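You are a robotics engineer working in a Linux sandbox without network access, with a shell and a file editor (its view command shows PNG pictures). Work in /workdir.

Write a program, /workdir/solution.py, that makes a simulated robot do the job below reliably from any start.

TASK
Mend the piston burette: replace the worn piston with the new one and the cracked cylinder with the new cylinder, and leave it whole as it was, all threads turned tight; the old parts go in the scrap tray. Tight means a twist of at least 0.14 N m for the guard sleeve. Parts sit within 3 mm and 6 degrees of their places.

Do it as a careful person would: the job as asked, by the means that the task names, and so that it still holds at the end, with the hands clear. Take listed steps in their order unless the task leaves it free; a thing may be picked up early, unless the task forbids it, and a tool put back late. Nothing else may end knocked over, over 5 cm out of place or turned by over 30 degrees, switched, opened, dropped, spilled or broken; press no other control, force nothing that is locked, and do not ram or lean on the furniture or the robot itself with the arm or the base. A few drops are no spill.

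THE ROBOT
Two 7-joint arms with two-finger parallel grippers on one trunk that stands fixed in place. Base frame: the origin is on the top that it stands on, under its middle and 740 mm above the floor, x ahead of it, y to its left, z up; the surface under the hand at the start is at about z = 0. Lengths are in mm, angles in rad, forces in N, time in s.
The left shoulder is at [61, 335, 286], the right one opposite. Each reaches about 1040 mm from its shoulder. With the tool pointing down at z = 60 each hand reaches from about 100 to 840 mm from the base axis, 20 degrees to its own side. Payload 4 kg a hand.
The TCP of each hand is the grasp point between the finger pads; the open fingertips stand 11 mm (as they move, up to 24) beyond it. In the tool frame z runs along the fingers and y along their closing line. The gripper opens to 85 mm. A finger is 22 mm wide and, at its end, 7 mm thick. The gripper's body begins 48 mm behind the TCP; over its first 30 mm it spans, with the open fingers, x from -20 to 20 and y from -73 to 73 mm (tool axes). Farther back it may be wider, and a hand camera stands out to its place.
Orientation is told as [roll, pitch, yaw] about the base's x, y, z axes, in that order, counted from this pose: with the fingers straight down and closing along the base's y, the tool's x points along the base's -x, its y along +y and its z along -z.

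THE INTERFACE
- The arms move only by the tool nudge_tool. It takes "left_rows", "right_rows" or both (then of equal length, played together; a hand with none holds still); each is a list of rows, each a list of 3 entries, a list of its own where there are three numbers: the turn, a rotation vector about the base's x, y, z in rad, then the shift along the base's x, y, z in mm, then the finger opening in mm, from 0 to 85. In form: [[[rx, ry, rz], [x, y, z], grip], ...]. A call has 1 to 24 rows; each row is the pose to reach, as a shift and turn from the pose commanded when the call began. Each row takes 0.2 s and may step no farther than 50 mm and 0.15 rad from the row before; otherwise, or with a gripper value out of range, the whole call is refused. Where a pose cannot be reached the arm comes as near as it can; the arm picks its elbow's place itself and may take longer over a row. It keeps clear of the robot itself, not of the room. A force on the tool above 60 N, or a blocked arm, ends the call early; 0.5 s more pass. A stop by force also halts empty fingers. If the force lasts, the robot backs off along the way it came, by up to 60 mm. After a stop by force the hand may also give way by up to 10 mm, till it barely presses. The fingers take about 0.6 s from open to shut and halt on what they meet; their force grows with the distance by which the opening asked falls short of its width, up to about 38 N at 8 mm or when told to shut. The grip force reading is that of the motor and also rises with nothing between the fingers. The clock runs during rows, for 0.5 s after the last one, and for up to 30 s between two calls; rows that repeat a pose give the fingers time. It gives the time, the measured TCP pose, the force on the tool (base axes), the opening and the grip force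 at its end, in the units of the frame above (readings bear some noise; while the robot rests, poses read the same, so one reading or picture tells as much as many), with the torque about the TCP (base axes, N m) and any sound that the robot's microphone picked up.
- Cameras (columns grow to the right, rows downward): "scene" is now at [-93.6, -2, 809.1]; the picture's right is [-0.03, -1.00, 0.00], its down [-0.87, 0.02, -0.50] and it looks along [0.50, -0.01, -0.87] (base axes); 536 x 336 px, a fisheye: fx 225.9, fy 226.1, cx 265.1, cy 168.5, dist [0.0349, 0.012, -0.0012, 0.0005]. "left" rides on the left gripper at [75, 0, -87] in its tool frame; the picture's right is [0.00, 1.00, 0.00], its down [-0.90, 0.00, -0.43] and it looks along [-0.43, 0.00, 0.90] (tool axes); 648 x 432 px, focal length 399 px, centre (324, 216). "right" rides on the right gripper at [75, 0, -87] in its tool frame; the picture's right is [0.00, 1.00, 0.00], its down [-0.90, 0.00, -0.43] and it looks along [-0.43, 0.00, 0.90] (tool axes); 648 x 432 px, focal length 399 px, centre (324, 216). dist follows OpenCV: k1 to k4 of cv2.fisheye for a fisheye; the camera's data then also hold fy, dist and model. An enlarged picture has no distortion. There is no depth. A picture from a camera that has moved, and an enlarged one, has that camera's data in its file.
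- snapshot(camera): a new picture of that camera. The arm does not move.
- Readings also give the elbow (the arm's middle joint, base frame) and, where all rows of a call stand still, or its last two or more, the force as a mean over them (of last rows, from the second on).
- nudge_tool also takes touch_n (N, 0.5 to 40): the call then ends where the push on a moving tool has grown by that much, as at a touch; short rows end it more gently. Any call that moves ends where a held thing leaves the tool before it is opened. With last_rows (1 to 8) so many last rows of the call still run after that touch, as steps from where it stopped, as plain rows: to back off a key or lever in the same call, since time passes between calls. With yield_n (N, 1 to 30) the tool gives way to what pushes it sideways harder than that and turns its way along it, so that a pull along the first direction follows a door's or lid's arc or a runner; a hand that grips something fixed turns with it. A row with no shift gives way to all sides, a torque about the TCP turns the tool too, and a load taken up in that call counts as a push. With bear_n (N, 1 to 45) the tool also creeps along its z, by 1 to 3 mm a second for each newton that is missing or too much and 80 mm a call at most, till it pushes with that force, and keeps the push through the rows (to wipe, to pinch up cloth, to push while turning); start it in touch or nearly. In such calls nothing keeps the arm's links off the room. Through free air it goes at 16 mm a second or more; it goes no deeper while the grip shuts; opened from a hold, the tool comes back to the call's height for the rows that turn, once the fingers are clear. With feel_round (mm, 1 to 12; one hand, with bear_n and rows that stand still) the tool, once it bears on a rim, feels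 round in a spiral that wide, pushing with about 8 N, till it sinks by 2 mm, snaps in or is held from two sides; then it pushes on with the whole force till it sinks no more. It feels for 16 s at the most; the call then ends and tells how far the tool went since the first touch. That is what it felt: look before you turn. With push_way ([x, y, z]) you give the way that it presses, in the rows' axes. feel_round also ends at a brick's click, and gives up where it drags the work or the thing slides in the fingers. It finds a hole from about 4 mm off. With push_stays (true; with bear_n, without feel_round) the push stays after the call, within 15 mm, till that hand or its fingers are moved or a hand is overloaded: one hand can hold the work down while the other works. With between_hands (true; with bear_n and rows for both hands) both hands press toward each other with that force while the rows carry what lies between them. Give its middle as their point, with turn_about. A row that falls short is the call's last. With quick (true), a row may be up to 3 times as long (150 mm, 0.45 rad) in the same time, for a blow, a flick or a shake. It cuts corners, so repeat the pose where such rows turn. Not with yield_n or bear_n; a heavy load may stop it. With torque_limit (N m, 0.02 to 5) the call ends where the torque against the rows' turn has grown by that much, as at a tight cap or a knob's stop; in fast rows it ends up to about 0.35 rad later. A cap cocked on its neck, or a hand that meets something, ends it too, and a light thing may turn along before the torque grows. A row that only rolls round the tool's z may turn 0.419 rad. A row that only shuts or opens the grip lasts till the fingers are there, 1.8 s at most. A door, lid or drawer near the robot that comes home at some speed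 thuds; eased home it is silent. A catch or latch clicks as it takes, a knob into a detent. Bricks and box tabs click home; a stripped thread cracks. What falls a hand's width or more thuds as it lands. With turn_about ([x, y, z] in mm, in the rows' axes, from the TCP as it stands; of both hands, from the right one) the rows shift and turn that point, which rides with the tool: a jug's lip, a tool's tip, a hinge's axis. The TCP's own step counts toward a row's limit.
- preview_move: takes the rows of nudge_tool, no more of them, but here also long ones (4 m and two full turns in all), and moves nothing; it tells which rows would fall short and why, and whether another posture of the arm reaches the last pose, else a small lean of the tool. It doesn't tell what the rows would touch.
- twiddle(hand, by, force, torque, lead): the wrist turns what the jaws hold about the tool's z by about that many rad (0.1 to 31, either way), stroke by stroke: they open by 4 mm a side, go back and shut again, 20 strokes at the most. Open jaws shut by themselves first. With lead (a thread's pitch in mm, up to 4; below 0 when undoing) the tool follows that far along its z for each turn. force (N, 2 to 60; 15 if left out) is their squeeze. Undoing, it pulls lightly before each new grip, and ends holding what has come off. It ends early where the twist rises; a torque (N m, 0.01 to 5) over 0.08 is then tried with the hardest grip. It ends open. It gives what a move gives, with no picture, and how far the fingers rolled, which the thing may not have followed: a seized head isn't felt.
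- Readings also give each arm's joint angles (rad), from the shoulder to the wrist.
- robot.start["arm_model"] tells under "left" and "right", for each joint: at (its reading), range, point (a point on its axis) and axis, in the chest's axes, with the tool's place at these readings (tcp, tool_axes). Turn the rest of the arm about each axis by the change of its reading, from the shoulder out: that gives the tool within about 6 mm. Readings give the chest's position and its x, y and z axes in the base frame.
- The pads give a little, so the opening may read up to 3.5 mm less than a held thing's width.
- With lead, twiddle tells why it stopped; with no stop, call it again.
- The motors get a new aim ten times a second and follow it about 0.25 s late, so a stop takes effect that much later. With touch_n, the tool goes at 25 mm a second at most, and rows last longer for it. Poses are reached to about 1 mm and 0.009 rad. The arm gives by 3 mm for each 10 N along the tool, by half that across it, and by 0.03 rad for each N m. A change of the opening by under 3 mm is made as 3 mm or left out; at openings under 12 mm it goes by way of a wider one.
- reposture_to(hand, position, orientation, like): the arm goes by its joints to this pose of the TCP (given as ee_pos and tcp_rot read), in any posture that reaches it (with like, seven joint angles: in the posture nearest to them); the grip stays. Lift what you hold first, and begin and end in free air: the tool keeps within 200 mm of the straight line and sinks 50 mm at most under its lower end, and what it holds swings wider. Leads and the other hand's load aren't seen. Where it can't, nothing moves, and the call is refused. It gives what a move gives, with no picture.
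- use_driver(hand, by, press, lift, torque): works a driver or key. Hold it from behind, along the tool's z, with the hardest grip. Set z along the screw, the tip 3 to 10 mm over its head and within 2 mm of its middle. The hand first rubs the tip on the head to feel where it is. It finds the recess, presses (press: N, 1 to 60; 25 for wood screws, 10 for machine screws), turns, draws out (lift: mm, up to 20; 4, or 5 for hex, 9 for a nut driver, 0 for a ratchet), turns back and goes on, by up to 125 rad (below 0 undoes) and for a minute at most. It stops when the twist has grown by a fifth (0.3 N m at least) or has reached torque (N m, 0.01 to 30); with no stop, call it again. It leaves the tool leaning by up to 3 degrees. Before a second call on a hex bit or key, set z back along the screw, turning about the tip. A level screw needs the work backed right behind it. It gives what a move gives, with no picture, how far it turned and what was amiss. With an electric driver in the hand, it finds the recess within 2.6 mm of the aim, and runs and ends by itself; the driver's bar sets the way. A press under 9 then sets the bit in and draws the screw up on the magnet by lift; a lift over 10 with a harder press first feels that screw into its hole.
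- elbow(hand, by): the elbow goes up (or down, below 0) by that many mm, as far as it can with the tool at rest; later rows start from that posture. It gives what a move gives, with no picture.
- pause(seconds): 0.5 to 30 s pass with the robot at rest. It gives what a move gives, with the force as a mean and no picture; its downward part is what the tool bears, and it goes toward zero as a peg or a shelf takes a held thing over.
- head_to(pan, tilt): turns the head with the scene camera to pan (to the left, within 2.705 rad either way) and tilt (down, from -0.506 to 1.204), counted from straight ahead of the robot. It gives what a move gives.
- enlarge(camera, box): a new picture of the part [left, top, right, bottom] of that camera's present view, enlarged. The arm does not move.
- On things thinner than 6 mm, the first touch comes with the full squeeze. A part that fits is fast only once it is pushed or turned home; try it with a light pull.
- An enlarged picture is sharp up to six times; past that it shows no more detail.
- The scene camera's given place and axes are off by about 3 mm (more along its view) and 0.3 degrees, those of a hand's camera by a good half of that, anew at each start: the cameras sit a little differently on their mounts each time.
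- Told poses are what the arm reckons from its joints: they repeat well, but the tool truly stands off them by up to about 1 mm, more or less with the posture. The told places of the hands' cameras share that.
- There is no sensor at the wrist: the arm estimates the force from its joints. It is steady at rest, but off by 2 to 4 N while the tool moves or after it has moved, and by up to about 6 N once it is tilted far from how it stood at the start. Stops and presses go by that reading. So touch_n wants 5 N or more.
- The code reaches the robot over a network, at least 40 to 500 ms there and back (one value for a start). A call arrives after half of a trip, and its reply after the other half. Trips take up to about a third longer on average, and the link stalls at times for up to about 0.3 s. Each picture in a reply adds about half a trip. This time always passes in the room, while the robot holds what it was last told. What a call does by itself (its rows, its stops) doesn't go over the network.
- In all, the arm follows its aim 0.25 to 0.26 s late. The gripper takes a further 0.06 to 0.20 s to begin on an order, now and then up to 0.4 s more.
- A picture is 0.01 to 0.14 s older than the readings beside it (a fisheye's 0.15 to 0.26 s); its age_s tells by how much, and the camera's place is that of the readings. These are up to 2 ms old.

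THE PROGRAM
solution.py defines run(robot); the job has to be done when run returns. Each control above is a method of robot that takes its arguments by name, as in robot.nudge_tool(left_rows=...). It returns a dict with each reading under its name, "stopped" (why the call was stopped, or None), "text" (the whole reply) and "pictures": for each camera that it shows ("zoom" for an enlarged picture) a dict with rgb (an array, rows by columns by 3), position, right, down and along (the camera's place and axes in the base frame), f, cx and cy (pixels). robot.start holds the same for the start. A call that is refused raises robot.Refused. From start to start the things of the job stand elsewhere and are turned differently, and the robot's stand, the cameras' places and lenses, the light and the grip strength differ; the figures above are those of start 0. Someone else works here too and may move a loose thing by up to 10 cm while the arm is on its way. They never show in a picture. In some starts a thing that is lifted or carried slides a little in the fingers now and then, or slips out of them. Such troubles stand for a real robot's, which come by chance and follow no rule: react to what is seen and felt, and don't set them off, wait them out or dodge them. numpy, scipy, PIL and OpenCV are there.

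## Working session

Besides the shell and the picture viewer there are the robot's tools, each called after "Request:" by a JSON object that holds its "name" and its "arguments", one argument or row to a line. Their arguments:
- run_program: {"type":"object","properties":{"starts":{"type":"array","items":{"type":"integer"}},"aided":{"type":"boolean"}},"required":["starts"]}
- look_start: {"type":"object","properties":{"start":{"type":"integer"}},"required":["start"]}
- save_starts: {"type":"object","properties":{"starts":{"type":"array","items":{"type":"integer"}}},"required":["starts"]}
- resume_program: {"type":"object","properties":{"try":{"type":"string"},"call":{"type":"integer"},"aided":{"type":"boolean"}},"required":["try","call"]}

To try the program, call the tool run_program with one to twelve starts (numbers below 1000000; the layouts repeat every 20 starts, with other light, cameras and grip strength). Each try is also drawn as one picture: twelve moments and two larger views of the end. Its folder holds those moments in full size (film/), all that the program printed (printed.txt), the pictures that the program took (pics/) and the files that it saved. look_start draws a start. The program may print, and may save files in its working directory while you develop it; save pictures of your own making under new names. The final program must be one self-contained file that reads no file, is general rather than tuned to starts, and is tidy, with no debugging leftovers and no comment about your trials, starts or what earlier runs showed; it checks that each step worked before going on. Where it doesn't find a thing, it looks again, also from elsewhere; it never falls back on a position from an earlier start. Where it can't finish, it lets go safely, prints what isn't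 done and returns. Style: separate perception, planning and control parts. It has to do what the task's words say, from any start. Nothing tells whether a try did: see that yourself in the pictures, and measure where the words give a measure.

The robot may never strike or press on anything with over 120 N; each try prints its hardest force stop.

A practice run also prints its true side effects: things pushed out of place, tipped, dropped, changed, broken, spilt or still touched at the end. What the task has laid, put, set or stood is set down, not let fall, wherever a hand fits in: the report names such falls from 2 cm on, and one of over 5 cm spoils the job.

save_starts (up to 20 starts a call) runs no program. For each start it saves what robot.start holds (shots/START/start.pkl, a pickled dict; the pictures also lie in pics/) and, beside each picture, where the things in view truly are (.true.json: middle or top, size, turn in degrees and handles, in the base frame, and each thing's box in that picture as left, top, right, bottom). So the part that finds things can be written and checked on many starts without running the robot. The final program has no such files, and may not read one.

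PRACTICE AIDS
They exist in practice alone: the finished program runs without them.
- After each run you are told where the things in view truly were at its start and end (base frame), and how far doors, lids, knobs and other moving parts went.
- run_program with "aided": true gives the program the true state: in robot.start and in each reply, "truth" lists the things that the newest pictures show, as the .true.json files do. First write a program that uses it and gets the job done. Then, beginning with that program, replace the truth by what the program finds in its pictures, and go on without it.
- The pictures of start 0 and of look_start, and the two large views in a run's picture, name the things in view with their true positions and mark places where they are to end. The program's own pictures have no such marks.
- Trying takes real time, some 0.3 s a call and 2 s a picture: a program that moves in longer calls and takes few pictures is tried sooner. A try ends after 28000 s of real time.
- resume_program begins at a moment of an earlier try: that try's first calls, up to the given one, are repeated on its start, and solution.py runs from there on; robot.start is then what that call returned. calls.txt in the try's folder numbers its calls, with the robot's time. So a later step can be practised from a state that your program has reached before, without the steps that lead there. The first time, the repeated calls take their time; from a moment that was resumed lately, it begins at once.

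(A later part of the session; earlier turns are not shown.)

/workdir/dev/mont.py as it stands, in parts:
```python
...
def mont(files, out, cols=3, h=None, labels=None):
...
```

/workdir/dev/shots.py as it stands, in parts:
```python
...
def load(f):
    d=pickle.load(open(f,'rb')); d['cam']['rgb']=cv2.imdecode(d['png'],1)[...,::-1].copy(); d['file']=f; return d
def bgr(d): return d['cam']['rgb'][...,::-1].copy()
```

```bash
cd /workdir; cat src/d_control.py; cat src/e_job.py
```

```text
# ======================================================================================
# Control
# ======================================================================================

ROWS_PER_CALL = 24
SQUEEZE = 8.0


class Body:
    """The robot together with its latest readings."""

    def __init__(self, robot):
        self.robot, self.reading = robot, robot.start

    def do(self, control, **arguments):
        try:
            self.reading = getattr(self.robot, control)(**arguments)
        except self.robot.Refused as refusal:
            raise Setback(f"{control} was refused: {refusal}") from None
        return self.reading


class Hand:
    """Moves one hand, and knows what it holds."""

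    def __init__(self, body, side):
        self.body, self.side = body, side
        self.opening = min(self.width, 85.0)
        self.part = None
        self.hold = None
        self.aim = self.position, self.axes

    def _read(self, name):
        return np.array(self.body.reading[f"{self.side}_{name}"], float)

    @property
    def position(self):
        return self._read("ee_pos")

    @property
    def axes(self):
        return Rotation.from_euler("xyz", self._read("tcp_rot")).as_matrix() @ tool_axes(0.0, 0.0)

    @property
    def width(self):
        return float(self._read("gripper_width"))

    @property
    def twist(self):
        return self._read("moment")[2]

    @property
    def joints(self):
        return self._read("joint angles")

    @property
    def stance(self):
        _, closing, along = self.axes.T
        yaw = bearing(closing) - np.pi / 2
        return Stance(self.position, yaw, np.arctan2(-along @ level(yaw), -along[2]))

    @property
    def load(self):
        return None if self.part is None else (self.part, self.hold)

    @property
    def foot_height(self):
        return self.hold.carried_by(self).foot[2]

    def _rows(self, path):
        """Rows for a path, with turns that run on smoothly past half a circle."""
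        rows, last = [], np.zeros(3)
        position, axes = self.aim
        turns = Rotation.from_matrix(path.axes @ axes.T).as_rotvec()
        for turn, shift in zip(turns, path.position - position):
            last = min((turn, turn - 2 * np.pi * unit(turn)), key=lambda option: length(option - last))
            rows.append([last.tolist(), shift.tolist(), self.opening])
        return rows

    def _send(self, rows, **options):
        """Plays rows and tells whether something stopped them."""
        reply = self.body.do("nudge_tool", **{f"{self.side}_rows": rows}, **options)
        turn, shift, _ = rows[-1]
        self.aim = self.aim[0] + shift, Rotation.from_rotvec(turn).as_matrix() @ self.aim[1]
        if reply["stopped"] is not None or "out of reach" in reply["text"]:
            self.aim = self.position, self.axes
        if self.part is not None and self.width < 2 * self.part.radius - SQUEEZE + 2.5:
            lost, self.part = self.part, None
            raise Setback(f"the {lost.name} has left the fingers")
        return reply["stopped"] is not None

    def can_follow(self, path):
        picks = np.unique(np.linspace(0, len(path.yaw) - 1, ROWS_PER_CALL).round().astype(int))
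        try:
            reply = self.body.robot.preview_move(**{f"{self.side}_rows": self._rows(path[picks])})
        except self.body.robot.Refused:
            return False
        return "fall short" not in reply["text"]

    def follow(self, path):
        count = len(path.yaw)
        for picks in np.array_split(np.arange(count), -(-count // ROWS_PER_CALL)):
            if self._send(self._rows(path[picks])):
                raise Setback(f"the {self.side} hand was stopped on its way")
            if length(path.position[picks[-1]] - self.position) > 6:
                self.aim = self.position, self.axes
                raise Setback(f"the {self.side} hand fell short")
            self._trim()

    def _trim(self):
        """Draws the remembered aim a little toward the measured pose, so that it cannot drift."""
        position, axes = self.aim
        error = Rotation.from_matrix(self.axes @ axes.T).as_rotvec()
        self.aim = position + 0.3 * (self.position - position), Rotation.from_rotvec(0.3 * error).as_matrix() @ axes

    def move(self, goal, pace=40.0, within=np.inf):
        """Goes straight to a stance nearby, and corrects itself until it is that close to it."""
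        for _ in range(4):
            start = self.stance
            self.follow(leg(start, replace(goal, yaw=start.yaw + wrap(goal.yaw - start.yaw)), pace))
            lean = length(Rotation.from_matrix(goal.axes @ self.axes.T).as_rotvec()[:2])
            if length((goal.position - self.position)[:2]) + 40 * lean < within:
                break

    def feel(self, rise, step, force):
        """Goes straight up or down until it meets that force; tells whether it did."""
        count = int(np.ceil(abs(rise) / step))
        for calls in np.array_split(np.arange(count), -(-count // ROWS_PER_CALL)):
            rows = [[[0, 0, 0], [0, 0, rise * (row + 1) / count], self.opening] for row in range(len(calls))]
            if self._send(rows, touch_n=force):
                return True
        return False

    def screw(self, angle, **options):
        """Turns about the vertical along the thread; returns how far the hand went."""
        count, went = int(np.ceil(abs(angle) / 0.145)), 0.0
        for calls in np.array_split(np.arange(count), -(-count // 20)):
            turns = angle * np.arange(1, len(calls) + 1) / count
            before = self.stance.yaw
            rows = [[[0, 0, turn], [0, 0, THREAD_PITCH * turn / (2 * np.pi)], self.opening] for turn in turns]
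            stopped = self._send(rows, **options)
            went += wrap(self.stance.yaw - before)
            if stopped:
                break
        return went

    def set_fingers(self, opening):
        self.opening = float(opening)
        self._send(2 * [[[0, 0, 0], [0, 0, 0], self.opening]])

    def grip(self, part, pose):
        """Shuts the fingers on a part, which that centres between them."""
        self.set_fingers(2 * part.radius - SQUEEZE)
        if abs(self.width - 2 * part.radius + 1) > 4:
            self.set_fingers(part.opening)
            raise Setback(f"the fingers did not shut on the {part.name}")
        seen = pose.seen_from(self)
        self.part, self.hold = part, Pose(seen.foot * [1, 0, 1], unit(seen.axis * [1, 0, 1]))

    def release(self):
        """Opens the fingers and returns where that leaves the part."""
        if self.position[2] - self.aim[0][2] > 2:
            self._send([[[0, 0, 0], (self.position - self.aim[0]).tolist(), self.opening]])
        part, pose = self.part, self.hold.carried_by(self)
        self.part = None
        self.set_fingers(part.opening)
        return pose


# ======================================================================================
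# The job
# ======================================================================================

BENCH, TRAY, BURETTE = "on the bench", "in the scrap tray", "on the burette"
TRIES = 10
PROBES = np.vstack([np.zeros((2, 3)), 1.3 * level(np.arange(6) * np.pi / 3), 2.5 * level(np.arange(8) * np.pi / 4)])
TIGHT = 0.28


class Job:
    """Takes the burette apart and builds it up again, checking every step."""

    def __init__(self, robot):
        self.body = Body(robot)
        self.hands = [Hand(self.body, side) for side in ("left", "right")]
        chest = np.array(robot.start["chest position"])
        self.arms = {hand: Linkage(robot.start["arm_model"][hand.side], chest) for hand in self.hands}
        self.eyes = Eyes(robot, self.hands)
        self.scene, self.planners, self.main, self.busy = None, {}, None, None
        self.steps = [
            ("find the burette and its parts", self.survey),
            ("take off the guard sleeve", lambda: self.bring(SLEEVE, BENCH)),
            ("take off the valve head", lambda: self.bring(HEAD, BENCH)),
            ("scrap the cracked cylinder", lambda: self.bring(OLD_CYLINDER, TRAY)),
            ("scrap the worn piston", lambda: self.bring(OLD_PISTON, TRAY)),
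            ("fit the new piston", lambda: self.bring(NEW_PISTON, BURETTE)),
            ("fit the new cylinder", lambda: self.bring(NEW_CYLINDER, BURETTE)),
            ("put the valve head back", lambda: self.bring(HEAD, BURETTE)),
            ("put the guard sleeve back", lambda: self.bring(SLEEVE, BURETTE)),
            ("turn the guard sleeve tight", self.tighten),
            ("take the hands away", self.rest),
        ]
        self.screwed_on = True

    # ---------------------------------------------------------------- getting about

    def first_rest(self, hand):
        """Lifts a hand from where it starts, unwinding its wrist, without knowing the bench."""
        arm, start = self.arms[hand], hand.stance
        raised = replace(start, position=at_height(start.position, max(start.position[2], 400)))
        turn = arm.roll_sign * hand.joints[6] - wrap(bearing(start.position - arm.shoulder))
        turn += wrap(arm.rest.yaw - start.yaw - turn)
        hand.follow(joined([leg(start, raised), leg(raised, replace(arm.rest, yaw=start.yaw + turn))]))

    def travel(self, hand, goals, onward=None):
        """Takes a hand to the first of these stances that it can get to, and returns its number."""
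        if self.busy not in (None, hand):
            self.rest()
        for number, goal in enumerate(goals):
            for path in islice(self.planners[hand].routes(hand.stance, goal, hand.opening, hand.load), 3):
                end = path[-1]
                whole = path if onward is None else joined([path, leg(end, end.shifted(onward[number]))])
                if hand.can_follow(whole):
                    self.busy = hand
                    hand.follow(path)
                    return number
        raise Setback(f"no clear way for the {hand.side} hand")

    def rest(self):
        if self.busy is not None:
            self.travel(self.busy, [self.arms[self.busy].rest])
            self.busy = None

    # ---------------------------------------------------------------- looking

    def survey(self):
        for hand in self.hands:
            self.first_rest(hand)
        self.scene = self.eyes.survey()
        for hand, other in (self.hands, self.hands[::-1]):
            self.planners[hand] = Planner(self.scene, self.arms[hand], self.arms[other])
        for part in (SLEEVE, HEAD, OLD_CYLINDER, OLD_PISTON):
            self.scene.parts[part] = self.scene.seat(part)
        self.main = max(self.hands, key=lambda hand: self.planners[hand].upright_reach(self.scene.burette.centre))
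        self.find_axis()

    def find_axis(self):
        """Looks at the sleeve from all round, which tells its axis and how the camera sits."""
        hand, views = self.main, []
        over = Stance(self.scene.seat(SLEEVE).at(SLEEVE.pinch + PINCH_DEPTH), 0.0)
        low, high = self.planners[hand].sweep(over, SLEEVE.opening)
        for yaw, rise in zip(np.linspace(high, low, 4), (110, 45, 110, 45)):
            self.travel(hand, [replace(over.shifted(rise * UP), yaw=yaw)])
            views.append(self.eyes.view(hand, SLEEVE, self.scene.seat(SLEEVE), 15))
        self.scene.burette = replace(self.scene.burette, centre=self.eyes.calibrate(hand, views, self.scene))
        for part in (SLEEVE, HEAD, OLD_CYLINDER, OLD_PISTON):
            self.scene.parts[part] = self.scene.seat(part)

    def look(self, hand, part, reach):
        """Looks for a part near where it is thought to be; tells how far off it was."""
        guess = self.scene.parts.pop(part)
        pose = self.eyes.sight(hand, part, guess, reach, self.scene)
        if pose is None:
            raise Setback(f"the {part.name} is not where it was")
        self.scene.parts[part] = pose
        return length(pose.at(part.pinch) - guess.at(part.pinch))

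    def search(self, part):
        self.rest()
        pose = self.eyes.search(part, self.scene)
        if pose is None:
            raise Failure(f"the {part.name} is nowhere to be seen")
        self.scene.parts[part] = pose

    # ---------------------------------------------------------------- moving parts

    def whereabouts(self, part):
        pose = self.scene.parts[part]
        if self.scene.on_burette(pose):
            return BURETTE
        return TRAY if self.scene.in_tray(pose.at(part.height / 2)) else BENCH

    def spots(self, part, goal):
        planner = self.planners[self.main]
        if goal == BURETTE:
            return self.scene.seat(part).foot[None], np.zeros(1)
        return planner.tray_spots(part) if goal == TRAY else planner.bench_spots(part)

    def bring(self, part, goal):
        for _ in range(TRIES):
            try:
                if part not in self.scene.parts:
                    self.search(part)
                if self.whereabouts(part) == goal:
                    return
                hand, stop = self.pick(part, goal)
                self.put(hand, part, stop)
            except Setback as setback:
                print(f"Trying again: {setback}.")
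                self.back_off()
        raise Failure(f"the {part.name} could not be brought to rest {goal}")

    def options(self, part, goal):
        """Ways to get a part to its goal, or else to a better place on the bench."""
        pose = self.scene.parts[part]
        other = self.hands[1 - self.hands.index(self.main)]
        direct = [(self.main, goal, TILTS[:1])] if goal == BURETTE else [(self.main, goal, TILTS), (other, goal, TILTS)]
        for hand, stop, tilts in direct + [(self.main, BENCH, TILTS), (other, BENCH, TILTS)]:
            planner = self.planners[hand]
            feet, costs = self.spots(part, stop)
            for tilt in tilts if len(feet) else ():
                grasps = planner.grasps(part, pose, tilt)
                if grasps and planner.can_carry(part, pose, grasps[0], feet, costs):
                    yield hand, stop, grasps

    def pick(self, part, goal):
        for hand, stop, grasps in self.options(part, goal):
            pose = self.scene.parts[part]
            rise = self.planners[hand].rise(part, pose)
            choices = [(grasp, lift) for lift in sorted({max(rise, CRUISE), rise})[::-1] for grasp in grasps[:6:3]]
            hand.opening = part.opening
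            try:
                number = self.travel(hand, [grasp.shifted(lift * UP) for grasp, lift in choices],
                                     [-lift * UP for _, lift in choices])
            except Setback:
                continue
            self.take(hand, part, choices[number][0], rise)
            return hand, stop
        raise Failure(f"no hand can get at the {part.name}")

    def take(self, hand, part, grasp, rise):
        """From above a part: looks, closes in, grips it and lifts it."""
        planned = self.scene.parts[part]
        for reach, lift in ((110, rise), (12, 0)):
            self.look(hand, part, reach)
            pose = self.scene.parts[part]
            shift = pose.at(part.pinch) - planned.at(part.pinch)
            if length(shift) > 15 or pose.axis @ planned.axis < 0.99:
                raise Setback(f"the {part.name} is not quite where it was")
            hand.move(grasp.shifted(shift + lift * UP), pace=25 if lift else 10, within=np.inf if lift else 0.8)
        if part == SLEEVE and self.screwed_on:
            self.unscrew(hand)
        else:
            hand.grip(part, pose)
        del self.scene.parts[part]
        if self.scene.on_burette(pose):
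            if hand.feel(14, 2.0, 40):
                hand.feel(30, 2.0, 40)
        hand.move(replace(hand.stance, position=grasp.position + shift + rise * UP, tilt=grasp.tilt), pace=20)
        self.check_hold(hand)

    def check_hold(self, hand):
        hold = self.eyes.grip(hand)
        if hold is None:
            raise Setback(f"the {hand.part.name} cannot be made out in the fingers")
        hand.hold = hold

    def put(self, hand, part, stop):
        planner = self.planners[hand]
        feet, costs = self.spots(part, stop)
        settings = planner.settings(part, hand.hold, feet, costs)[:12:3] if len(feet) else []
        rise = planner.rise(part, Pose(feet[0]))
        number = self.travel(hand, [setting.shifted(rise * UP) for setting in settings], len(settings) * [-rise * UP])
        foot = hand.hold.carried_by(settings[number]).foot
        if stop == BURETTE:
            self.fit(hand, part, settings[number].yaw)
        else:
            self.aim(hand, foot + 8 * UP, settings[number].yaw, within=2.0)
            self.lower(hand, foot[2])
        self.scene.parts[part] = Pose(at_height(hand.release().foot, foot[2]))
        hand.move(hand.stance.shifted(planner.rise(part, Pose(foot * [0, 0, 1])) * UP), pace=20)
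        self.look(hand, part, 12)

    def aim(self, hand, foot, yaw, within):
        """Brings the held part upright with its foot at that place."""
        self.check_hold(hand)
        tilt = np.arctan2(hand.hold.axis[0], -hand.hold.axis[2])
        hand.move(Stance(foot - tool_axes(yaw, tilt) @ hand.hold.foot, yaw, tilt), pace=10, within=within)

    def lower(self, hand, height, force=8):
        """Lowers the held part until it rests; tells whether that is at the given height."""
        for _ in range(3):
            if hand.foot_height > height + 14:
                hand.feel(height + 8 - hand.foot_height, 4.0, force + 4)
            hand.feel(min(height - hand.foot_height, 0) - 4 - 0.3 * force, 1.2, force)
            if hand.foot_height < height + 2.0:
                return True
        return False

    def fit(self, hand, part, yaw):
        """Threads the held part onto the burette, feeling for the way in, and presses it home."""
        for probe in PROBES:
            self.aim(hand, at_height(self.scene.burette.centre, part.mouth + 4) + probe, yaw, within=0.6)
            hand.feel(-10, 1.0, 7)
            if hand.foot_height < part.mouth - 4:
                break
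            hand.move(hand.stance.shifted(6 * UP))
        else:
            raise Setback(f"the {part.name} does not go on")
        if part == NEW_CYLINDER:
            hand.feel(BOSS_TOP + 1 - hand.foot_height, 3.0, 15)
            home = self.lower(hand, part.seat, 36)
        else:
            home = self.lower(hand, part.seat + (THREAD_PITCH * THREAD_TURNS if part == SLEEVE else 0))
        if not home:
            raise Setback(f"the {part.name} does not go home")

    def back_off(self):
        """After a setback: stands down what is held, and takes the fingers clear."""
        hand = self.busy
        if hand is None:
            return
        if hand.part is not None:
            hand.move(hand.stance.shifted(max(hand.part.mouth + HOVER - hand.foot_height, 0) * UP), pace=15)
            self.put(hand, hand.part, BENCH)
        elif hand.position[2] < 200:
            hand.move(hand.stance.shifted(50 * UP), pace=20)

    # ---------------------------------------------------------------- the thread

    def regrip(self, hand, pose, yaw):
        """Winds the open hand back to that yaw and takes the sleeve anew."""
        if hand.part is not None:
            hand.release()
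        start, arm = hand.stance, self.arms[hand]
        outward = bearing(start.position - arm.shoulder) + np.pi
        start = replace(start, yaw=outward + wrap(start.yaw - outward))
        goal = Stance(pose.at(SLEEVE.pinch + PINCH_DEPTH), yaw)
        hand.follow(leg(start, goal, 10))
        hand.move(goal, within=0.6)
        hand.grip(SLEEVE, pose)

    def unscrew(self, hand):
        """Turns the sleeve until a light pull lifts it off; it stays in the hand."""
        seat = self.scene.seat(SLEEVE)
        low, high = self.planners[hand].sweep(hand.stance, SLEEVE.opening)
        turns = 0.0
        while turns < 2 * THREAD_TURNS:
            self.regrip(hand, Pose(seat.at(THREAD_PITCH * min(turns, THREAD_TURNS))), low)
            turns += hand.screw(min(high - low, max(2 * np.pi * (THREAD_TURNS - turns) + 0.6, 2.0))) / (2 * np.pi)
            if turns > THREAD_TURNS and not hand.feel(10, 1.0, 9):
                self.screwed_on = False
                return
        raise Failure("the guard sleeve does not come off")

    def tighten(self):
        """Runs the sleeve down, then turns it in small steps until it bears enough twist."""
        hand, seat = self.main, self.scene.seat(SLEEVE)
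        over = Stance(seat.at(SLEEVE.pinch + PINCH_DEPTH), 0.0)
        low, high = self.planners[hand].sweep(over, SLEEVE.opening)
        self.travel(hand, [replace(hand.stance.shifted(0 * UP), yaw=high)])
        left, room = 2 * np.pi * THREAD_TURNS, 0.0
        while left > -4 * np.pi:
            if room < 0.1 or room < left + 0.8 < high - low:
                self.regrip(hand, Pose(seat.at(THREAD_PITCH * max(left, 0) / (2 * np.pi))), high)
                room = high - low
            went = hand.screw(-np.clip(left - 0.3, 0.05, room), torque_limit=0.8)
            left, room = left + went, room + went
            if left < 0.4 and hand.twist > TIGHT + 0.25:
                wound = hand.twist
                pose = hand.release()
                if wound - hand.twist > TIGHT:
                    hand.move(hand.stance.shifted(50 * UP), pace=20)
                    self.look(hand, SLEEVE, 12)
                    return
                hand.grip(SLEEVE, pose)
        raise Failure("the guard sleeve does not get tight")


def run(robot):
    job = Job(robot)
    for number, (_, step) in enumerate(job.steps):
        try:
            step()
        except (Failure, Setback) as trouble:
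            print(f"Stopped: {trouble}. Not done: {'; '.join(name for name, _ in job.steps[number:])}.")
            return
    print("The burette is mended.")
```

```bash
cd /workdir; cat dev/truth_eyes.py dev/log.py dev/wrap.py dev/build.sh dev/shots.py dev/mont.py dev/v3.py dev/lg.sh; cat dev/layouts.json | head -c 3000
```

```text
# ---- development-only stand-in for perception
class Eyes:
    def __init__(s, robot, hands):
        s.robot=robot; s.mount={}
        for h in hands:
            p=robot.start['pictures'][h.side]
            s.mount[h]=((p['position']-h.position)@h.axes, h.axes.T@np.stack([p['right'],p['down'],p['along']],1), p['f'])
    def T(s,name): return s.robot.truth.get(name)
    def survey(s):
        s.robot.head_to(pan=0.0,tilt=1.15); s.robot.tag='survey'
        s.robot.enlarge(camera='scene',box=[125,20,405,300])
        L=LAYOUTS[min(LAYOUTS,key=lambda k:sum(np.abs(np.array(LAYOUTS[k][n]['p'])-s.T(n)['centre']).sum() for n in LAYOUTS[k] if s.T(n)))]
        def pl(n):
            t=s.T(n)
            if t is None: return Place(np.array([800,-32,0.]),0.0)
            return Place(at_height(t['centre'],0),np.radians(t['yaw']))
        sc=Scene(pl('guard sleeve'),pl('scrap tray'),pl('burette leaflet'))
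        for p in (NEW_PISTON,NEW_CYLINDER): sc.parts[p]=Pose(at_height(L[p.name]['p'],0))
        return sc
    def pose(s,part,t):
        if t['tilt']>12: print('TILTED',t); raise Failure('tilted')
        return Pose(at_height(t['centre'],t['foot_top_z'][0]))
    def view(s,hand,part,guess,reach,tag='view'):
        pos,ax,f=s.mount[hand]
        m=guess.seen_from(hand)
        q=(m.at(np.array([0,part.height]))-pos)@ax
        uv=q[:,:2]/q[:,2:]*f+[324,216]; r=(part.radius+reach)*f/q[:,2:]
        lo,hi=(uv-r).min(0),(uv+r).max(0)
        h=np.clip(max(hi[1]-lo[1],(hi[0]-lo[0])/1.5)/2,40,216); half=np.array([1.5*h,h])
        c=np.clip((lo+hi)/2,half,np.array([648,432])-half)
        s.robot.tag=dict(kind=tag,part=part.name,foot=guess.foot,axis=guess.axis,reach=reach,side=hand.side,held=hand.part and hand.part.name)
        return s.robot.enlarge(camera=hand.side,box=[int(round(v)) for v in np.r_[c-half,c+half]])
    def calibrate(s,hand,views,scene): return scene.burette.centre
    def sight(s,hand,part,guess,reach,scene):
        r=s.view(hand,part,guess,reach,'sight')
        t=[t for t in r['truth'] if t['name']==part.name]
        if not t: print('   (no truth for',part.name,')'); return guess
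        return s.pose(part,t[0])
    def grip(s,hand):
        g=hand.hold.carried_by(hand)
        r=s.view(hand,hand.part,g,8,'grip')
        t=[t for t in r['truth'] if t['name']==hand.part.name]
        if not t: print('   (no truth for',hand.part.name,')'); return hand.hold
        d=np.array(t[0]['centre'])-g.at(hand.part.height/2)
        if length(d)>1.6 or t[0]['tilt']>1: print('   SLID',hand.part.name,(d@hand.axes).round(1),t[0]['tilt'])
        if length(d)>1.6: return Pose(hand.hold.foot+(d@hand.axes)*[1,0,1],hand.hold.axis)
        return hand.hold
    def search(s,part,scene):
        s.robot.tag='search'; r=s.robot.enlarge(camera='scene',box=[125,20,405,300])
        t=s.T(part.name); print('SEARCH',t)
        s.robot.enlarge(camera='scene',box=[180,100,340,260])
        return s.pose(part,t)

# ---- development-only wrapper: logs readings and saves pictures with the truth
import pickle as _pickle, time as _time
class _Spy:
    def __init__(s, robot, verbose=True):
        s._r=robot; s.start=robot.start; s.Refused=robot.Refused; s.n=0; s.verbose=verbose; s.truth={}; s.last=robot.start; s.tag=''
        s._note(robot.start)
    def _note(s,r):
        for t in r.get('truth',[]) or []: s.truth[t['name']]=t
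    def __getattr__(s,name):
        fn=getattr(s._r,name)
        def call(**kw):
            s.n+=1
            r=fn(**kw); s._note(r)
            if name in('snapshot','enlarge'):
                p=list(r['pictures'].values())[0]
                meta={k:v for k,v in p.items() if k!='rgb'}
                ok,png=cv2.imencode('.png',np.ascontiguousarray(p['rgb'][...,::-1]))
                _pickle.dump(dict(cam=meta,png=png,kw=kw,truth=r.get('truth'),known=dict(s.truth),tag=s.tag,read={k:v for k,v in s.last.items() if k not in('pictures','text','truth','arm_model')}),open(f'shot{s.n:04d}.pkl','wb'))
                if s.verbose: print(f'  #{s.n} {name} {kw.get("camera")}')
            elif name=='preview_move':
                if s.verbose and 'every row' not in r['text']: print(f'  #{s.n} preview', r['text'][:200])
            else:
                s.last=r
                side=kw.get('hand') or ('left' if 'left_rows' in kw else 'right')
                extra=[l[:170] for l in r['text'].split('\n') if not l.startswith(('left_','right_','chest','head pan','clock','left joints','right joints'))]
                opts={k:v for k,v in kw.items() if not k.endswith('rows') and k!='hand'}
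                n=len(kw.get(side+'_rows',[]))
                if s.verbose: print(f"  #{s.n} {name[:5]} {side[0]}{n} {opts or ''} t{r['clock']} {r[side+'_ee_pos']} {r[side+'_tcp_rot']} F{r[side+'_force']} Mz{r[side+'_moment'][2]} w{r[side+'_gripper_width']} g{r[side+'_grip_force']} j7 {r[side+'_joint angles'][6]} el{[round(v) for v in r[side+'_elbow']]}", *extra)
            return r
        return call

_run=run
def run(robot):
    import time
    t=time.process_time(); spy=_Spy(robot,True)
    import sys, io
    class Tee:
        def __init__(s): s.f=open('log.txt','w'); s.o=sys.stdout
        def write(s,x): s.f.write(x); s.f.flush()
        def flush(s): pass
    tee=Tee(); sys.stdout=tee
    try: _run(spy)
    finally:
        sys.stdout=tee.o
        L=[l.rstrip() for l in open('log.txt') if not l.startswith('  ')or 'SLID' in l]
        print('\n'.join(l[:150] for l in L[-8:]), 'cpu %.0f'%(time.process_time()-t))
#!/bin/bash
cd /workdir
case $1 in
 truth) (cat src/a_geometry.py; python3 -c "import json;print('LAYOUTS=',json.load(open('dev/layouts.json')))"; cat dev/truth_eyes.py src/c_planning.py src/d_control.py src/e_job.py dev/log.py dev/wrap.py) > solution.py;;
 dev) cat src/a_geometry.py src/b_perception.py src/c_planning.py src/d_control.py src/e_job.py dev/log.py dev/wrap.py $2 > solution.py;;
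 final) cat src/a_geometry.py src/b_perception.py src/c_planning.py src/d_control.py src/e_job.py > solution.py;;
esac
python3 -m py_compile solution.py && wc -l solution.py
import pickle, glob, cv2, numpy as np, os
def load(f):
    d=pickle.load(open(f,'rb')); d['cam']['rgb']=cv2.imdecode(d['png'],1)[...,::-1].copy(); d['file']=f; return d
def bgr(d): return d['cam']['rgb'][...,::-1].copy()
import sys, cv2, numpy as np, os
def mont(files, out, cols=3, h=None, labels=None):
    ims=[cv2.imread(f) if isinstance(f,str) else f for f in files]
    if h: ims=[cv2.resize(i,(int(i.shape[1]*h/i.shape[0]),h),interpolation=cv2.INTER_AREA if h<i.shape[0] else cv2.INTER_CUBIC) for i in ims]
    for k,(i,f) in enumerate(zip(ims,files)):
        l=labels[k] if labels else (os.path.basename(f)[:-4] if isinstance(f,str) else str(k))
        cv2.putText(i,l,(5,18),0,0.6,(0,255,255),2)
    rows=[ims[k:k+cols] for k in range(0,len(ims),cols)]
    W=max(sum(i.shape[1] for i in r) for r in rows); H=sum(max(i.shape[0] for i in r) for r in rows)
    o=np.zeros((H,W,3),np.uint8); y=0
    for r in rows:
        x=0
        for i in r: o[y:y+i.shape[0],x:x+i.shape[1]]=i; x+=i.shape[1]
        y+=max(i.shape[0] for i in r)
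    cv2.imwrite(out,o)
if __name__=='__main__':
    mont(sys.argv[3:],'/workdir/pics/m.png',int(sys.argv[1]),int(sys.argv[2]) or None)
import sys; sys.path.insert(0,'/workdir/dev')
from shots import *; from mont import mont
fs=[];labs=[];seen=set()
for f in sorted(glob.glob(sys.argv[1]+'/shot*.pkl')):
    d=load(f); t=d['tag']
    if not isinstance(t,dict) or t['reach']>50: continue
    key=(t['kind'],t['part'],round(t['foot'][2]/30), round(d['read'][t['side']+'_ee_pos'][2]/40) if t['kind']=='view' else 0)
    if key in seen: continue
    seen.add(key)
    fs.append(bgr(d)); labs.append(f"{f[-8:-4]} {t['kind']} {t['part']}")
a,b=int(sys.argv[2]),int(sys.argv[3]); print(len(fs))
mont(fs[a:b],'pics/m.png',5,266,labs[a:b])
#!/bin/bash
sed -e 's/stopped in row/STOP/; s/the force on the tool changed.*//; s/ el\[.*\]//; s/nudge //' $1/log.txt | grep -v "enlarge" | cut -c1-${2:-210}
{"0": {"new piston": {"p": [307.0, -88.0, 13.0], "yaw": -18.0}, "new cylinder": {"p": [246.0, 267.0, 35.0], "yaw": 38.0}, "guard sleeve": {"p": [208.0, 0.0, 92.0], "yaw": -90.0}, "burette leaflet": {"p": [455.0, -45.0, 133.0], "yaw": -90.0}, "scrap tray": {"p": [218.0, -250.0, 14.0], "yaw": -90.0}, "valve head": {"p": [208.0, 0.0, 125.0], "yaw": -90.0}}, "1": {"new cylinder": {"p": [282.0, 216.0, 35.0], "yaw": -93.0}, "guard sleeve": {"p": [308.0, 0.0, 92.0], "yaw": -90.0}, "burette leaflet": {"p": [570.0, 53.0, 133.0], "yaw": -87.0}, "scrap tray": {"p": [318.0, -250.0, 14.0], "yaw": -90.0}, "new piston": {"p": [181.0, 200.0, 13.0], "yaw": -121.0}, "valve head": {"p": [308.0, 0.0, 125.0], "yaw": -90.0}}, "2": {"new cylinder": {"p": [208.0, 219.0, 35.0], "yaw": -1.0}, "guard sleeve": {"p": [158.0, 50.0, 92.0], "yaw": -90.0}, "burette leaflet": {"p": [465.0, -87.0, 133.0], "yaw": -71.0}, "scrap tray":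 {"p": [168.0, -200.0, 14.0], "yaw": -90.0}, "new piston": {"p": [118.0, 211.0, 13.0], "yaw": -4.0}, "valve head": {"p": [158.0, 50.0, 125.0], "yaw": -90.0}}, "3": {"new piston": {"p": [191.0, 291.0, 13.0], "yaw": -46.0}, "new cylinder": {"p": [17.0, 160.0, 35.0], "yaw": -56.0}, "guard sleeve": {"p": [208.0, 100.0, 92.0], "yaw": -90.0}, "burette leaflet": {"p": [424.0, -15.0, 133.0], "yaw": -96.0}, "scrap tray": {"p": [218.0, -150.0, 14.0], "yaw": -90.0}, "valve head": {"p": [208.0, 100.0, 125.0], "yaw": -90.0}}, "4": {"new piston": {"p": [243.0, 28.0, 13.0], "yaw": -145.0}, "new cylinder": {"p": [567.0, 61.0, 35.0], "yaw": -18.0}, "guard sleeve": {"p": [550.0, -42.0, 92.0], "yaw": 0.0}, "burette leaflet": {"p": [470.0, 262.0, 133.0], "yaw": 2.0}, "valve head": {"p": [550.0, -42.0, 125.0], "yaw": 0.0}}, "5": {"new cylinder": {"p": [304.0, 155.0, 35.0], "yaw": -66.0}, "guard sleeve": {"p": [208.0, 100.0, 92.0], "yaw": -90.0}, "burette leaflet": {"p": [462.0, 128.0, 133.0], "yaw": -93.0}, "scrap tray": {"p": [218.0, -150.0, 14.0], "yaw": -90.0}, "new piston": {"p": [141.0, 191.0, 13.0], "yaw": -168.0}, "valve head": {"p": [208.0, 100.0, 125.0], "yaw": -90.0}}, "6": {"new piston": {"p": [114.0, 253.0, 13.0], "yaw": 7.0}, "new cylinder": {"p": [353.0, 92.0, 35.0], "yaw": -57.0}, "guard sleeve": {"p": [208.0, 100.0, 92.0], "yaw": -90.0}, "burette leaflet": {"p": [523.0, 44.0, 133.0], "yaw": -98.0}, "scrap tray": {"p": [218.0, -150.0, 14.0], "yaw": -90.0}, "valve head": {"p": [208.0, 100.0, 125.0], "yaw": -90.0}}, "7": {"new piston": {"p": [338.0, 169.0, 13.0], "yaw": 166.0}, "new cylinder": {"p": [190.0, 290.0, 35.0], "yaw": -118.0}, "guard sleeve": {"p": [208.0, 0.0, 92.0], "yaw": -90.0}, "burette leaflet": {"p": [508.0, 76.0, 133.0], "yaw": -92.0}, "scrap tray": {"p": [218.0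, -250.0, 14.0], "yaw": -90.0}, "valve head": {"p": [208.0, 0.0, 125.0], "yaw": -90.0}}, "8": {"new cylinder": {"p": [179.0, 335.0, 35.0], "yaw": -125.0}, "guard sleeve": {"p": [258.0, 100.0, 92.0], "yaw": -90.0}, "burette leaflet": {"p": [528.0, 135.0, 133.0], "yaw": -79.0}, "scrap tr
```

```bash
cd /workdir; ls runs/023_start21 | head -20; ls runs/019_start20; python3 - <<'E'
import sys; sys.path.insert(0,'dev')
from shots import *; from mont import mont
fs=[];labs=[]
for r in sorted(glob.glob('runs/02[234]_*')):
    f=sorted(glob.glob(r+'/shot*.pkl'))
    if not f: continue
    d=load(f[0]); 
    if len(fs)==0: print({k:v for k,v in d['cam'].items() if k!='rgb'}, d['cam']['rgb'].shape, d['truth'])
    fs.append(bgr(d)); labs.append(r[5:])
print(len(fs))
mont(fs[:6],'pics/m.png',3,None,labs[:6])
E
```

```text
calls.txt
film
film.png
log.txt
pics
printed.txt
shot0006.pkl
shot0009.pkl
shot0012.pkl
shot0015.pkl
shot0018.pkl
shot0022.pkl
shot0024.pkl
shot0059.pkl
shot0063.pkl
shot0068.pkl
shot0071.pkl
shot0073.pkl
shot0078.pkl
shot0081.pkl
calls.txt
film
film.png
pics
printed.txt
shot0008.pkl
shot0009.pkl
shot0010.pkl
shot0011.pkl
shot0012.pkl
shot0013.pkl
shot0014.pkl
shot0015.pkl
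shot0016.pkl
shot0017.pkl
shot0018.pkl
shot0019.pkl
shot0020.pkl
solution.py
{'position': array([-1.004e+02,  1.000e-01,  8.028e+02]), 'right': array([ 0.0016, -1.    ,  0.    ]), 'down': array([-0.9129, -0.0014, -0.4083]), 'along': array([ 4.083e-01,  6.000e-04, -9.129e-01]), 'f': 326.7, 'cx': 268.1, 'cy': 288.5, 'age_s': 0.235} (536, 536, 3) [{'name': 'new piston', 'centre': [307.0, -88.0, 13.0], 'size': [20.0, 20.0, 26.0], 'yaw': -18.0, 'tilt': 0, 'foot_top_z': [0.0, 26.0]}, {'name': 'new cylinder', 'centre': [246.0, 267.0, 35.0], 'size': [26.0, 26.0, 70.0], 'yaw': 38.0, 'tilt': 0, 'foot_top_z': [0.0, 70.0]}, {'name': 'valve head', 'centre': [208.0, 0.0, 125.0], 'size': [28.0, 28.0, 36.0], 'yaw': -90.0, 'tilt': 0, 'foot_top_z': [107.0, 143.0]}, {'name': 'guard sleeve', 'centre': [208.0, 0.0, 92.0], 'size': [50.0, 50.0, 89.0], 'yaw': -90.0, 'tilt': 0, 'foot_top_z': [47.0, 136.0]}, {'name': 'scrap', 'top': [218.0, -250.0, 4.0], 'size': [144.0, 114.0], 'yaw': -90.0}]
21
```

View /workdir/pics/m.png

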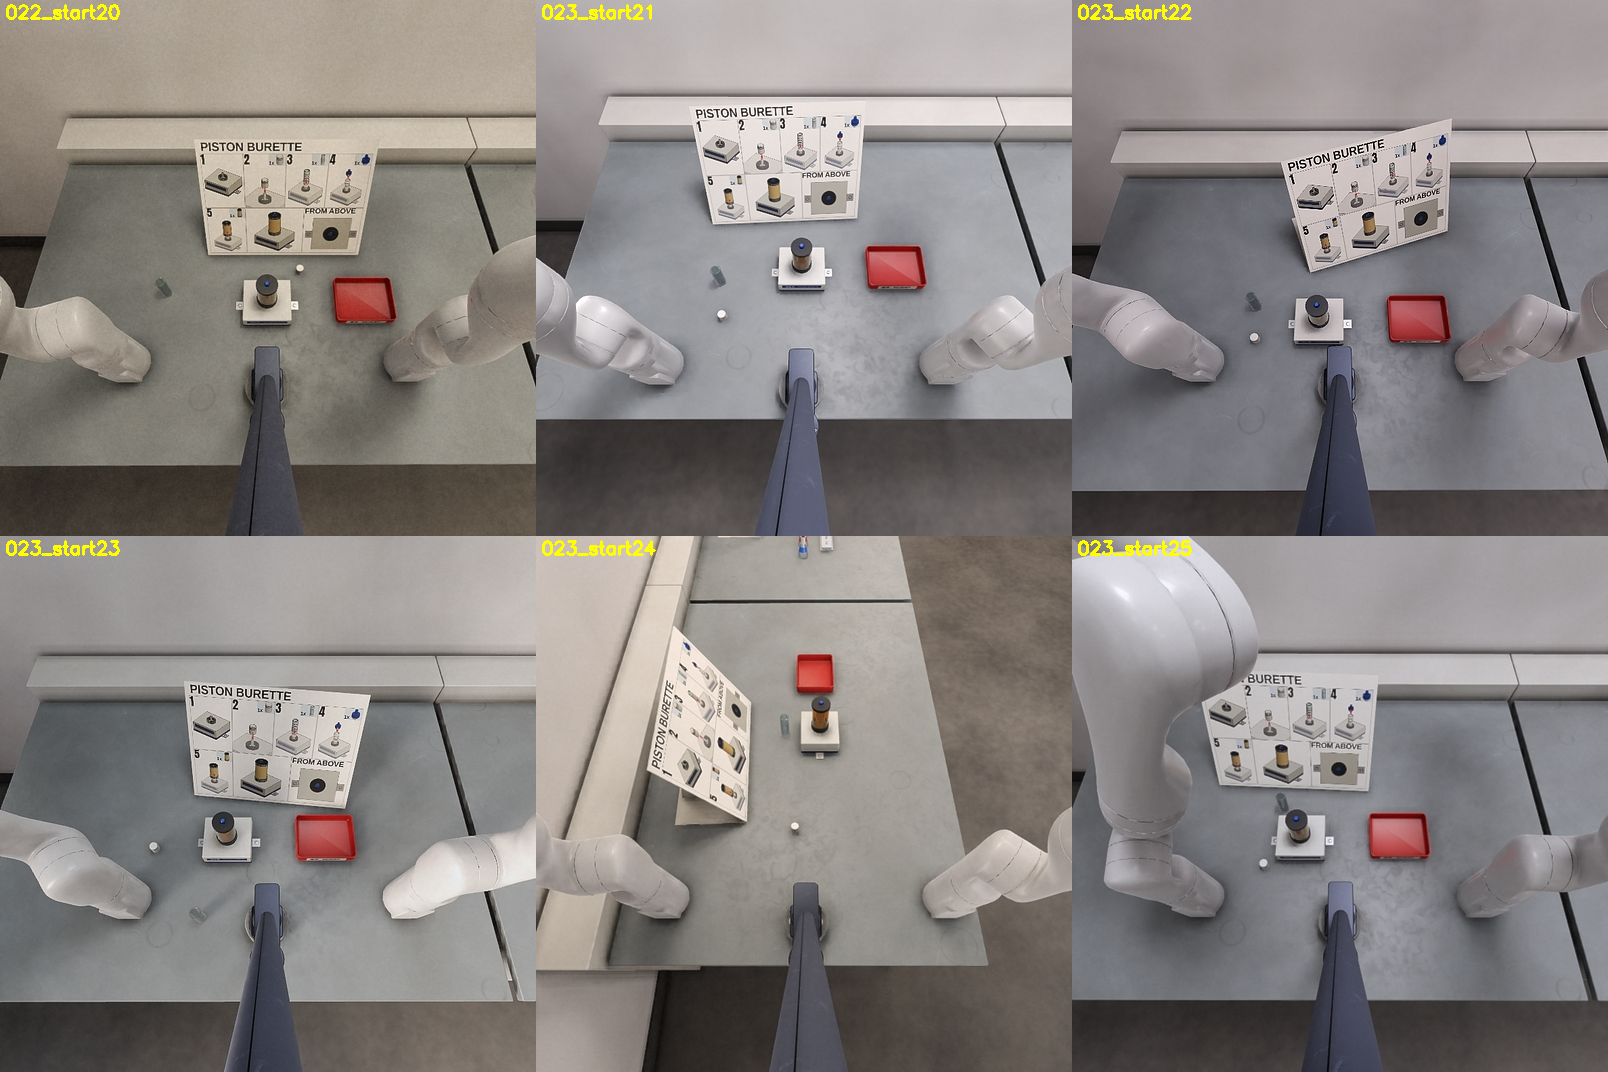

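```bash
cd /workdir; python3 - <<'E'
import sys; sys.path.insert(0,'dev')
from shots import *; from mont import mont
fs=[];labs=[]
for r in sorted(glob.glob('runs/02[234]_*')):
    f=sorted(glob.glob(r+'/shot*.pkl'))
    if not f: continue
    d=load(f[0]); 
    fs.append(bgr(d)); labs.append(r[5:]); print(r, d['read']['left_elbow'], d['read']['right_elbow'], d['read']['left_joint angles'], d['read']['right_joint angles'])
mont(fs[6:],'pics/m.png',5,380,labs[6:])
E
python3 -c "
import json
L=json.load(open('/workdir/dev/layouts.json'))
for k,v in L.items(): print(k,{n[-7:]:(x['p'][:2],x['yaw']) if 'new' not in n else x['p'][:2] for n,x in v.items() if n!='valve head'})"
```

```text
runs/022_start20 [-2.8, 314.9, 702.1] [28.0, -207.9, 687.1] [-0.323, -0.15, -0.239, 1.421, -0.113, 0.972, 0.094] [-1.379, -0.291, -0.871, 1.403, -0.623, 1.105, 0.471]
runs/023_start21 [14.0, 241.0, 695.2] [5.1, -262.8, 697.9] [-1.162, -0.229, -0.792, 1.407, -0.473, 1.042, 0.368] [-0.96, -0.197, -0.684, 1.412, -0.358, 1.004, 0.281]
runs/023_start22 [1.9, 385.9, 699.0] [-0.8, -303.0, 701.1] [0.689, -0.199, 0.506, 1.442, 0.246, 0.983, -0.178] [-0.504, -0.154, -0.377, 1.412, -0.169, 0.983, 0.134]
runs/023_start23 [7.0, 405.0, 696.2] [-3.1, -345.0, 702.0] [0.885, -0.229, 0.623, 1.445, 0.353, 1.0, -0.26] [0.147, -0.155, 0.117, 1.428, 0.04, 0.969, -0.026]
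runs/023_start24 [-1.9, 325.1, 702.0] [0.0, -289.1, 699.9] [-0.175, -0.145, -0.131, 1.415, -0.056, 0.976, 0.04] [-0.688, -0.166, -0.511, 1.414, -0.23, 0.984, 0.176]
runs/023_start25 [109.9, 121.9, 648.7] [-4.1, -332.1, 702.0] [1.414, 0.52, 2.391, 1.45, -1.037, 1.405, 0.749] [-0.045, -0.152, -0.026, 1.429, -0.026, 0.963, 0.026]
runs/023_start26 [113.1, 122.0, 648.2] [-4.2, -318.1, 702.1] [1.396, 0.525, 2.388, 1.445, -1.045, 1.415, 0.749] [-0.278, -0.15, -0.208, 1.424, -0.093, 0.967, 0.073]
runs/023_start27 [2.1, 276.0, 699.0] [-1.0, -296.2, 701.0] [-0.833, -0.18, -0.604, 1.414, -0.298, 0.993, 0.239] [-0.592, -0.161, -0.435, 1.417, -0.211, 0.979, 0.169]
runs/023_start28 [2.0, 383.8, 699.0] [-4.1, -328.0, 702.2] [0.672, -0.194, 0.496, 1.44, 0.237, 0.983, -0.176] [-0.122, -0.15, -0.087, 1.426, -0.044, 0.963, 0.035]
runs/024_start24 [-1.9, 325.1, 702.0] [1.1, -289.9, 699.9] [-0.175, -0.145, -0.131, 1.415, -0.056, 0.976, 0.04] [-0.684, -0.164, -0.511, 1.41, -0.227, 0.984, 0.176]
runs/024_start25 [109.9, 123.1, 649.0] [-3.2, -333.0, 702.2] [1.412, 0.517, 2.388, 1.449, -1.035, 1.405, 0.75] [-0.042, -0.148, -0.024, 1.422, -0.024, 0.972, 0.021]
runs/024_start29 [-3.1, 313.9, 702.1] [-2.1, -324.0, 702.1] [-0.342, -0.15, -0.258, 1.419, -0.112, 0.97, 0.086] [-0.187, -0.147, -0.138, 1.421, -0.065, 0.97, 0.052]
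runs/024_start30 [-2.8, 345.9, 701.9] [-1.7, -348.1, 701.9] [0.166, -0.157, 0.131, 1.436, 0.052, 0.958, -0.04] [0.199, -0.157, 0.155, 1.429, 0.063, 0.967, -0.045]
runs/024_start31 [-0.9, 362.1, 701.1] [-2.1, -348.1, 702.3] [0.393, -0.169, 0.298, 1.433, 0.131, 0.976, -0.094] [0.197, -0.155, 0.157, 1.428, 0.058, 0.972, -0.04]
runs/024_start32 [19.0, 228.1, 691.8] [-3.0, -319.0, 701.9] [-1.255, -0.253, -0.831, 1.401, -0.531, 1.07, 0.407] [-0.265, -0.148, -0.201, 1.421, -0.086, 0.969, 0.073]
runs/024_start33 [-0.9, 356.0, 700.9] [-2.1, -349.9, 702.0] [0.326, -0.162, 0.246, 1.429, 0.115, 0.974, -0.087] [0.22, -0.157, 0.18, 1.429, 0.054, 0.969, -0.035]
runs/024_start34 [-3.2, 313.9, 702.1] [110.9, -121.0, 648.0] [-0.337, -0.15, -0.255, 1.421, -0.106, 0.969, 0.086] [1.408, 0.525, 2.395, 1.457, -1.047, 1.407, 0.757]
runs/024_start35 [-2.9, 317.1, 702.0] [38.1, -190.0, 681.8] [-0.286, -0.15, -0.211, 1.419, -0.101, 0.97, 0.084] [-1.466, -0.33, -0.881, 1.408, -0.705, 1.138, 0.527]
runs/024_start36 [-4.0, 324.0, 702.1] [7.0, -257.1, 697.0] [-0.171, -0.15, -0.126, 1.428, -0.061, 0.963, 0.056] [-1.025, -0.206, -0.721, 1.407, -0.393, 1.021, 0.307]
runs/024_start37 [-3.1, 347.2, 702.2] [-1.9, -344.9, 701.9] [0.187, -0.157, 0.147, 1.431, 0.059, 0.965, -0.047] [0.157, -0.155, 0.124, 1.428, 0.047, 0.97, -0.037]
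runs/024_start38 [-1.9, 317.1, 702.0] [28.9, -204.9, 687.0] [-0.298, -0.148, -0.227, 1.417, -0.094, 0.972, 0.073] [-1.389, -0.297, -0.871, 1.407, -0.637, 1.11, 0.483]
0 {' piston': [307.0, -88.0], 'ylinder': [246.0, 267.0], ' sleeve': ([208.0, 0.0], -90.0), 'leaflet': ([455.0, -45.0], -90.0), 'ap tray': ([218.0, -250.0], -90.0)}
1 {'ylinder': [282.0, 216.0], ' sleeve': ([308.0, 0.0], -90.0), 'leaflet': ([570.0, 53.0], -87.0), 'ap tray': ([318.0, -250.0], -90.0), ' piston': [181.0, 200.0]}
2 {'ylinder': [208.0, 219.0], ' sleeve': ([158.0, 50.0], -90.0), 'leaflet': ([465.0, -87.0], -71.0), 'ap tray': ([168.0, -200.0], -90.0), ' piston': [118.0, 211.0]}
3 {' piston': [191.0, 291.0], 'ylinder': [17.0, 160.0], ' sleeve': ([208.0, 100.0], -90.0), 'leaflet': ([424.0, -15.0], -96.0), 'ap tray': ([218.0, -150.0], -90.0)}
4 {' piston': [243.0, 28.0], 'ylinder': [567.0, 61.0], ' sleeve': ([550.0, -42.0], 0.0), 'leaflet': ([470.0, 262.0], 2.0)}
5 {'ylinder': [304.0, 155.0], ' sleeve': ([208.0, 100.0], -90.0), 'leaflet': ([462.0, 128.0], -93.0), 'ap tray': ([218.0, -150.0], -90.0), ' piston': [141.0, 191.0]}
6 {' piston': [114.0, 253.0], 'ylinder': [353.0, 92.0], ' sleeve': ([208.0, 100.0], -90.0), 'leaflet': ([523.0, 44.0], -98.0), 'ap tray': ([218.0, -150.0], -90.0)}
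7 {' piston': [338.0, 169.0], 'ylinder': [190.0, 290.0], ' sleeve': ([208.0, 0.0], -90.0), 'leaflet': ([508.0, 76.0], -92.0), 'ap tray': ([218.0, -250.0], -90.0)}
8 {'ylinder': [179.0, 335.0], ' sleeve': ([258.0, 100.0], -90.0), 'leaflet': ([528.0, 135.0], -79.0), 'ap tray': ([268.0, -150.0], -90.0), ' piston': [302.0, 190.0]}
9 {'ylinder': [269.0, 224.0], ' sleeve': ([258.0, 50.0], -90.0), 'leaflet': ([462.0, 133.0], -86.0), 'ap tray': ([268.0, -200.0], -90.0), ' piston': [166.0, 166.0]}
10 {'ylinder': [29.0, 247.0], ' sleeve': ([158.0, 150.0], -90.0), 'leaflet': ([446.0, 125.0], -76.0), 'ap tray': ([168.0, -100.0], -90.0), ' piston': [233.0, 234.0]}
11 {' piston': [364.0, 244.0], 'ylinder': [205.0, 361.0], ' sleeve': ([208.0, 150.0], -90.0), 'leaflet': ([544.0, 215.0], -82.0), 'ap tray': ([218.0, -100.0], -90.0)}
12 {' piston': [386.0, 218.0], 'ylinder': [184.0, 208.0], ' sleeve': ([258.0, 50.0], -90.0), 'leaflet': ([557.0, 57.0], -79.0), 'ap tray': ([268.0, -200.0], -90.0)}
13 {' piston': [4.0, 403.0], 'ylinder': [246.0, 268.0], ' sleeve': ([158.0, 200.0], -90.0), 'leaflet': ([448.0, 133.0], -71.0), 'ap tray': ([168.0, -50.0], -90.0)}
14 {' piston': [314.0, 71.0], 'ylinder': [226.0, 225.0], ' sleeve': ([208.0, 0.0], -90.0), 'leaflet': ([498.0, -70.0], -91.0), 'ap tray': ([218.0, -250.0], -90.0)}
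15 {' piston': [367.0, 246.0], 'ylinder': [240.0, 11.0], ' sleeve': ([308.0, 0.0], -90.0), 'leaflet': ([590.0, -18.0], -82.0), 'ap tray': ([318.0, -250.0], -90.0)}
16 {'ylinder': [333.0, 212.0], ' sleeve': ([308.0, 0.0], -90.0), 'leaflet': ([549.0, 1.0], -84.0), 'ap tray': ([318.0, -250.0], -90.0), ' piston': [227.0, 100.0]}
17 {'ylinder': [245.0, 404.0], ' sleeve': ([208.0, 150.0], -90.0), 'leaflet': ([466.0, 272.0], -74.0), 'ap tray': ([218.0, -100.0], -90.0), ' piston': [193.0, 267.0]}
18 {' piston': [316.0, -62.0], 'ylinder': [243.0, 266.0], ' sleeve': ([208.0, 0.0], -90.0), 'leaflet': ([546.0, -47.0], -79.0), 'ap tray': ([218.0, -250.0], -90.0)}
19 {' piston': [426.0, 66.0], 'ylinder': [553.0, 56.0], ' sleeve': ([550.0, -42.0], 0.0), 'leaflet': ([673.0, 231.0], 2.0)}
```

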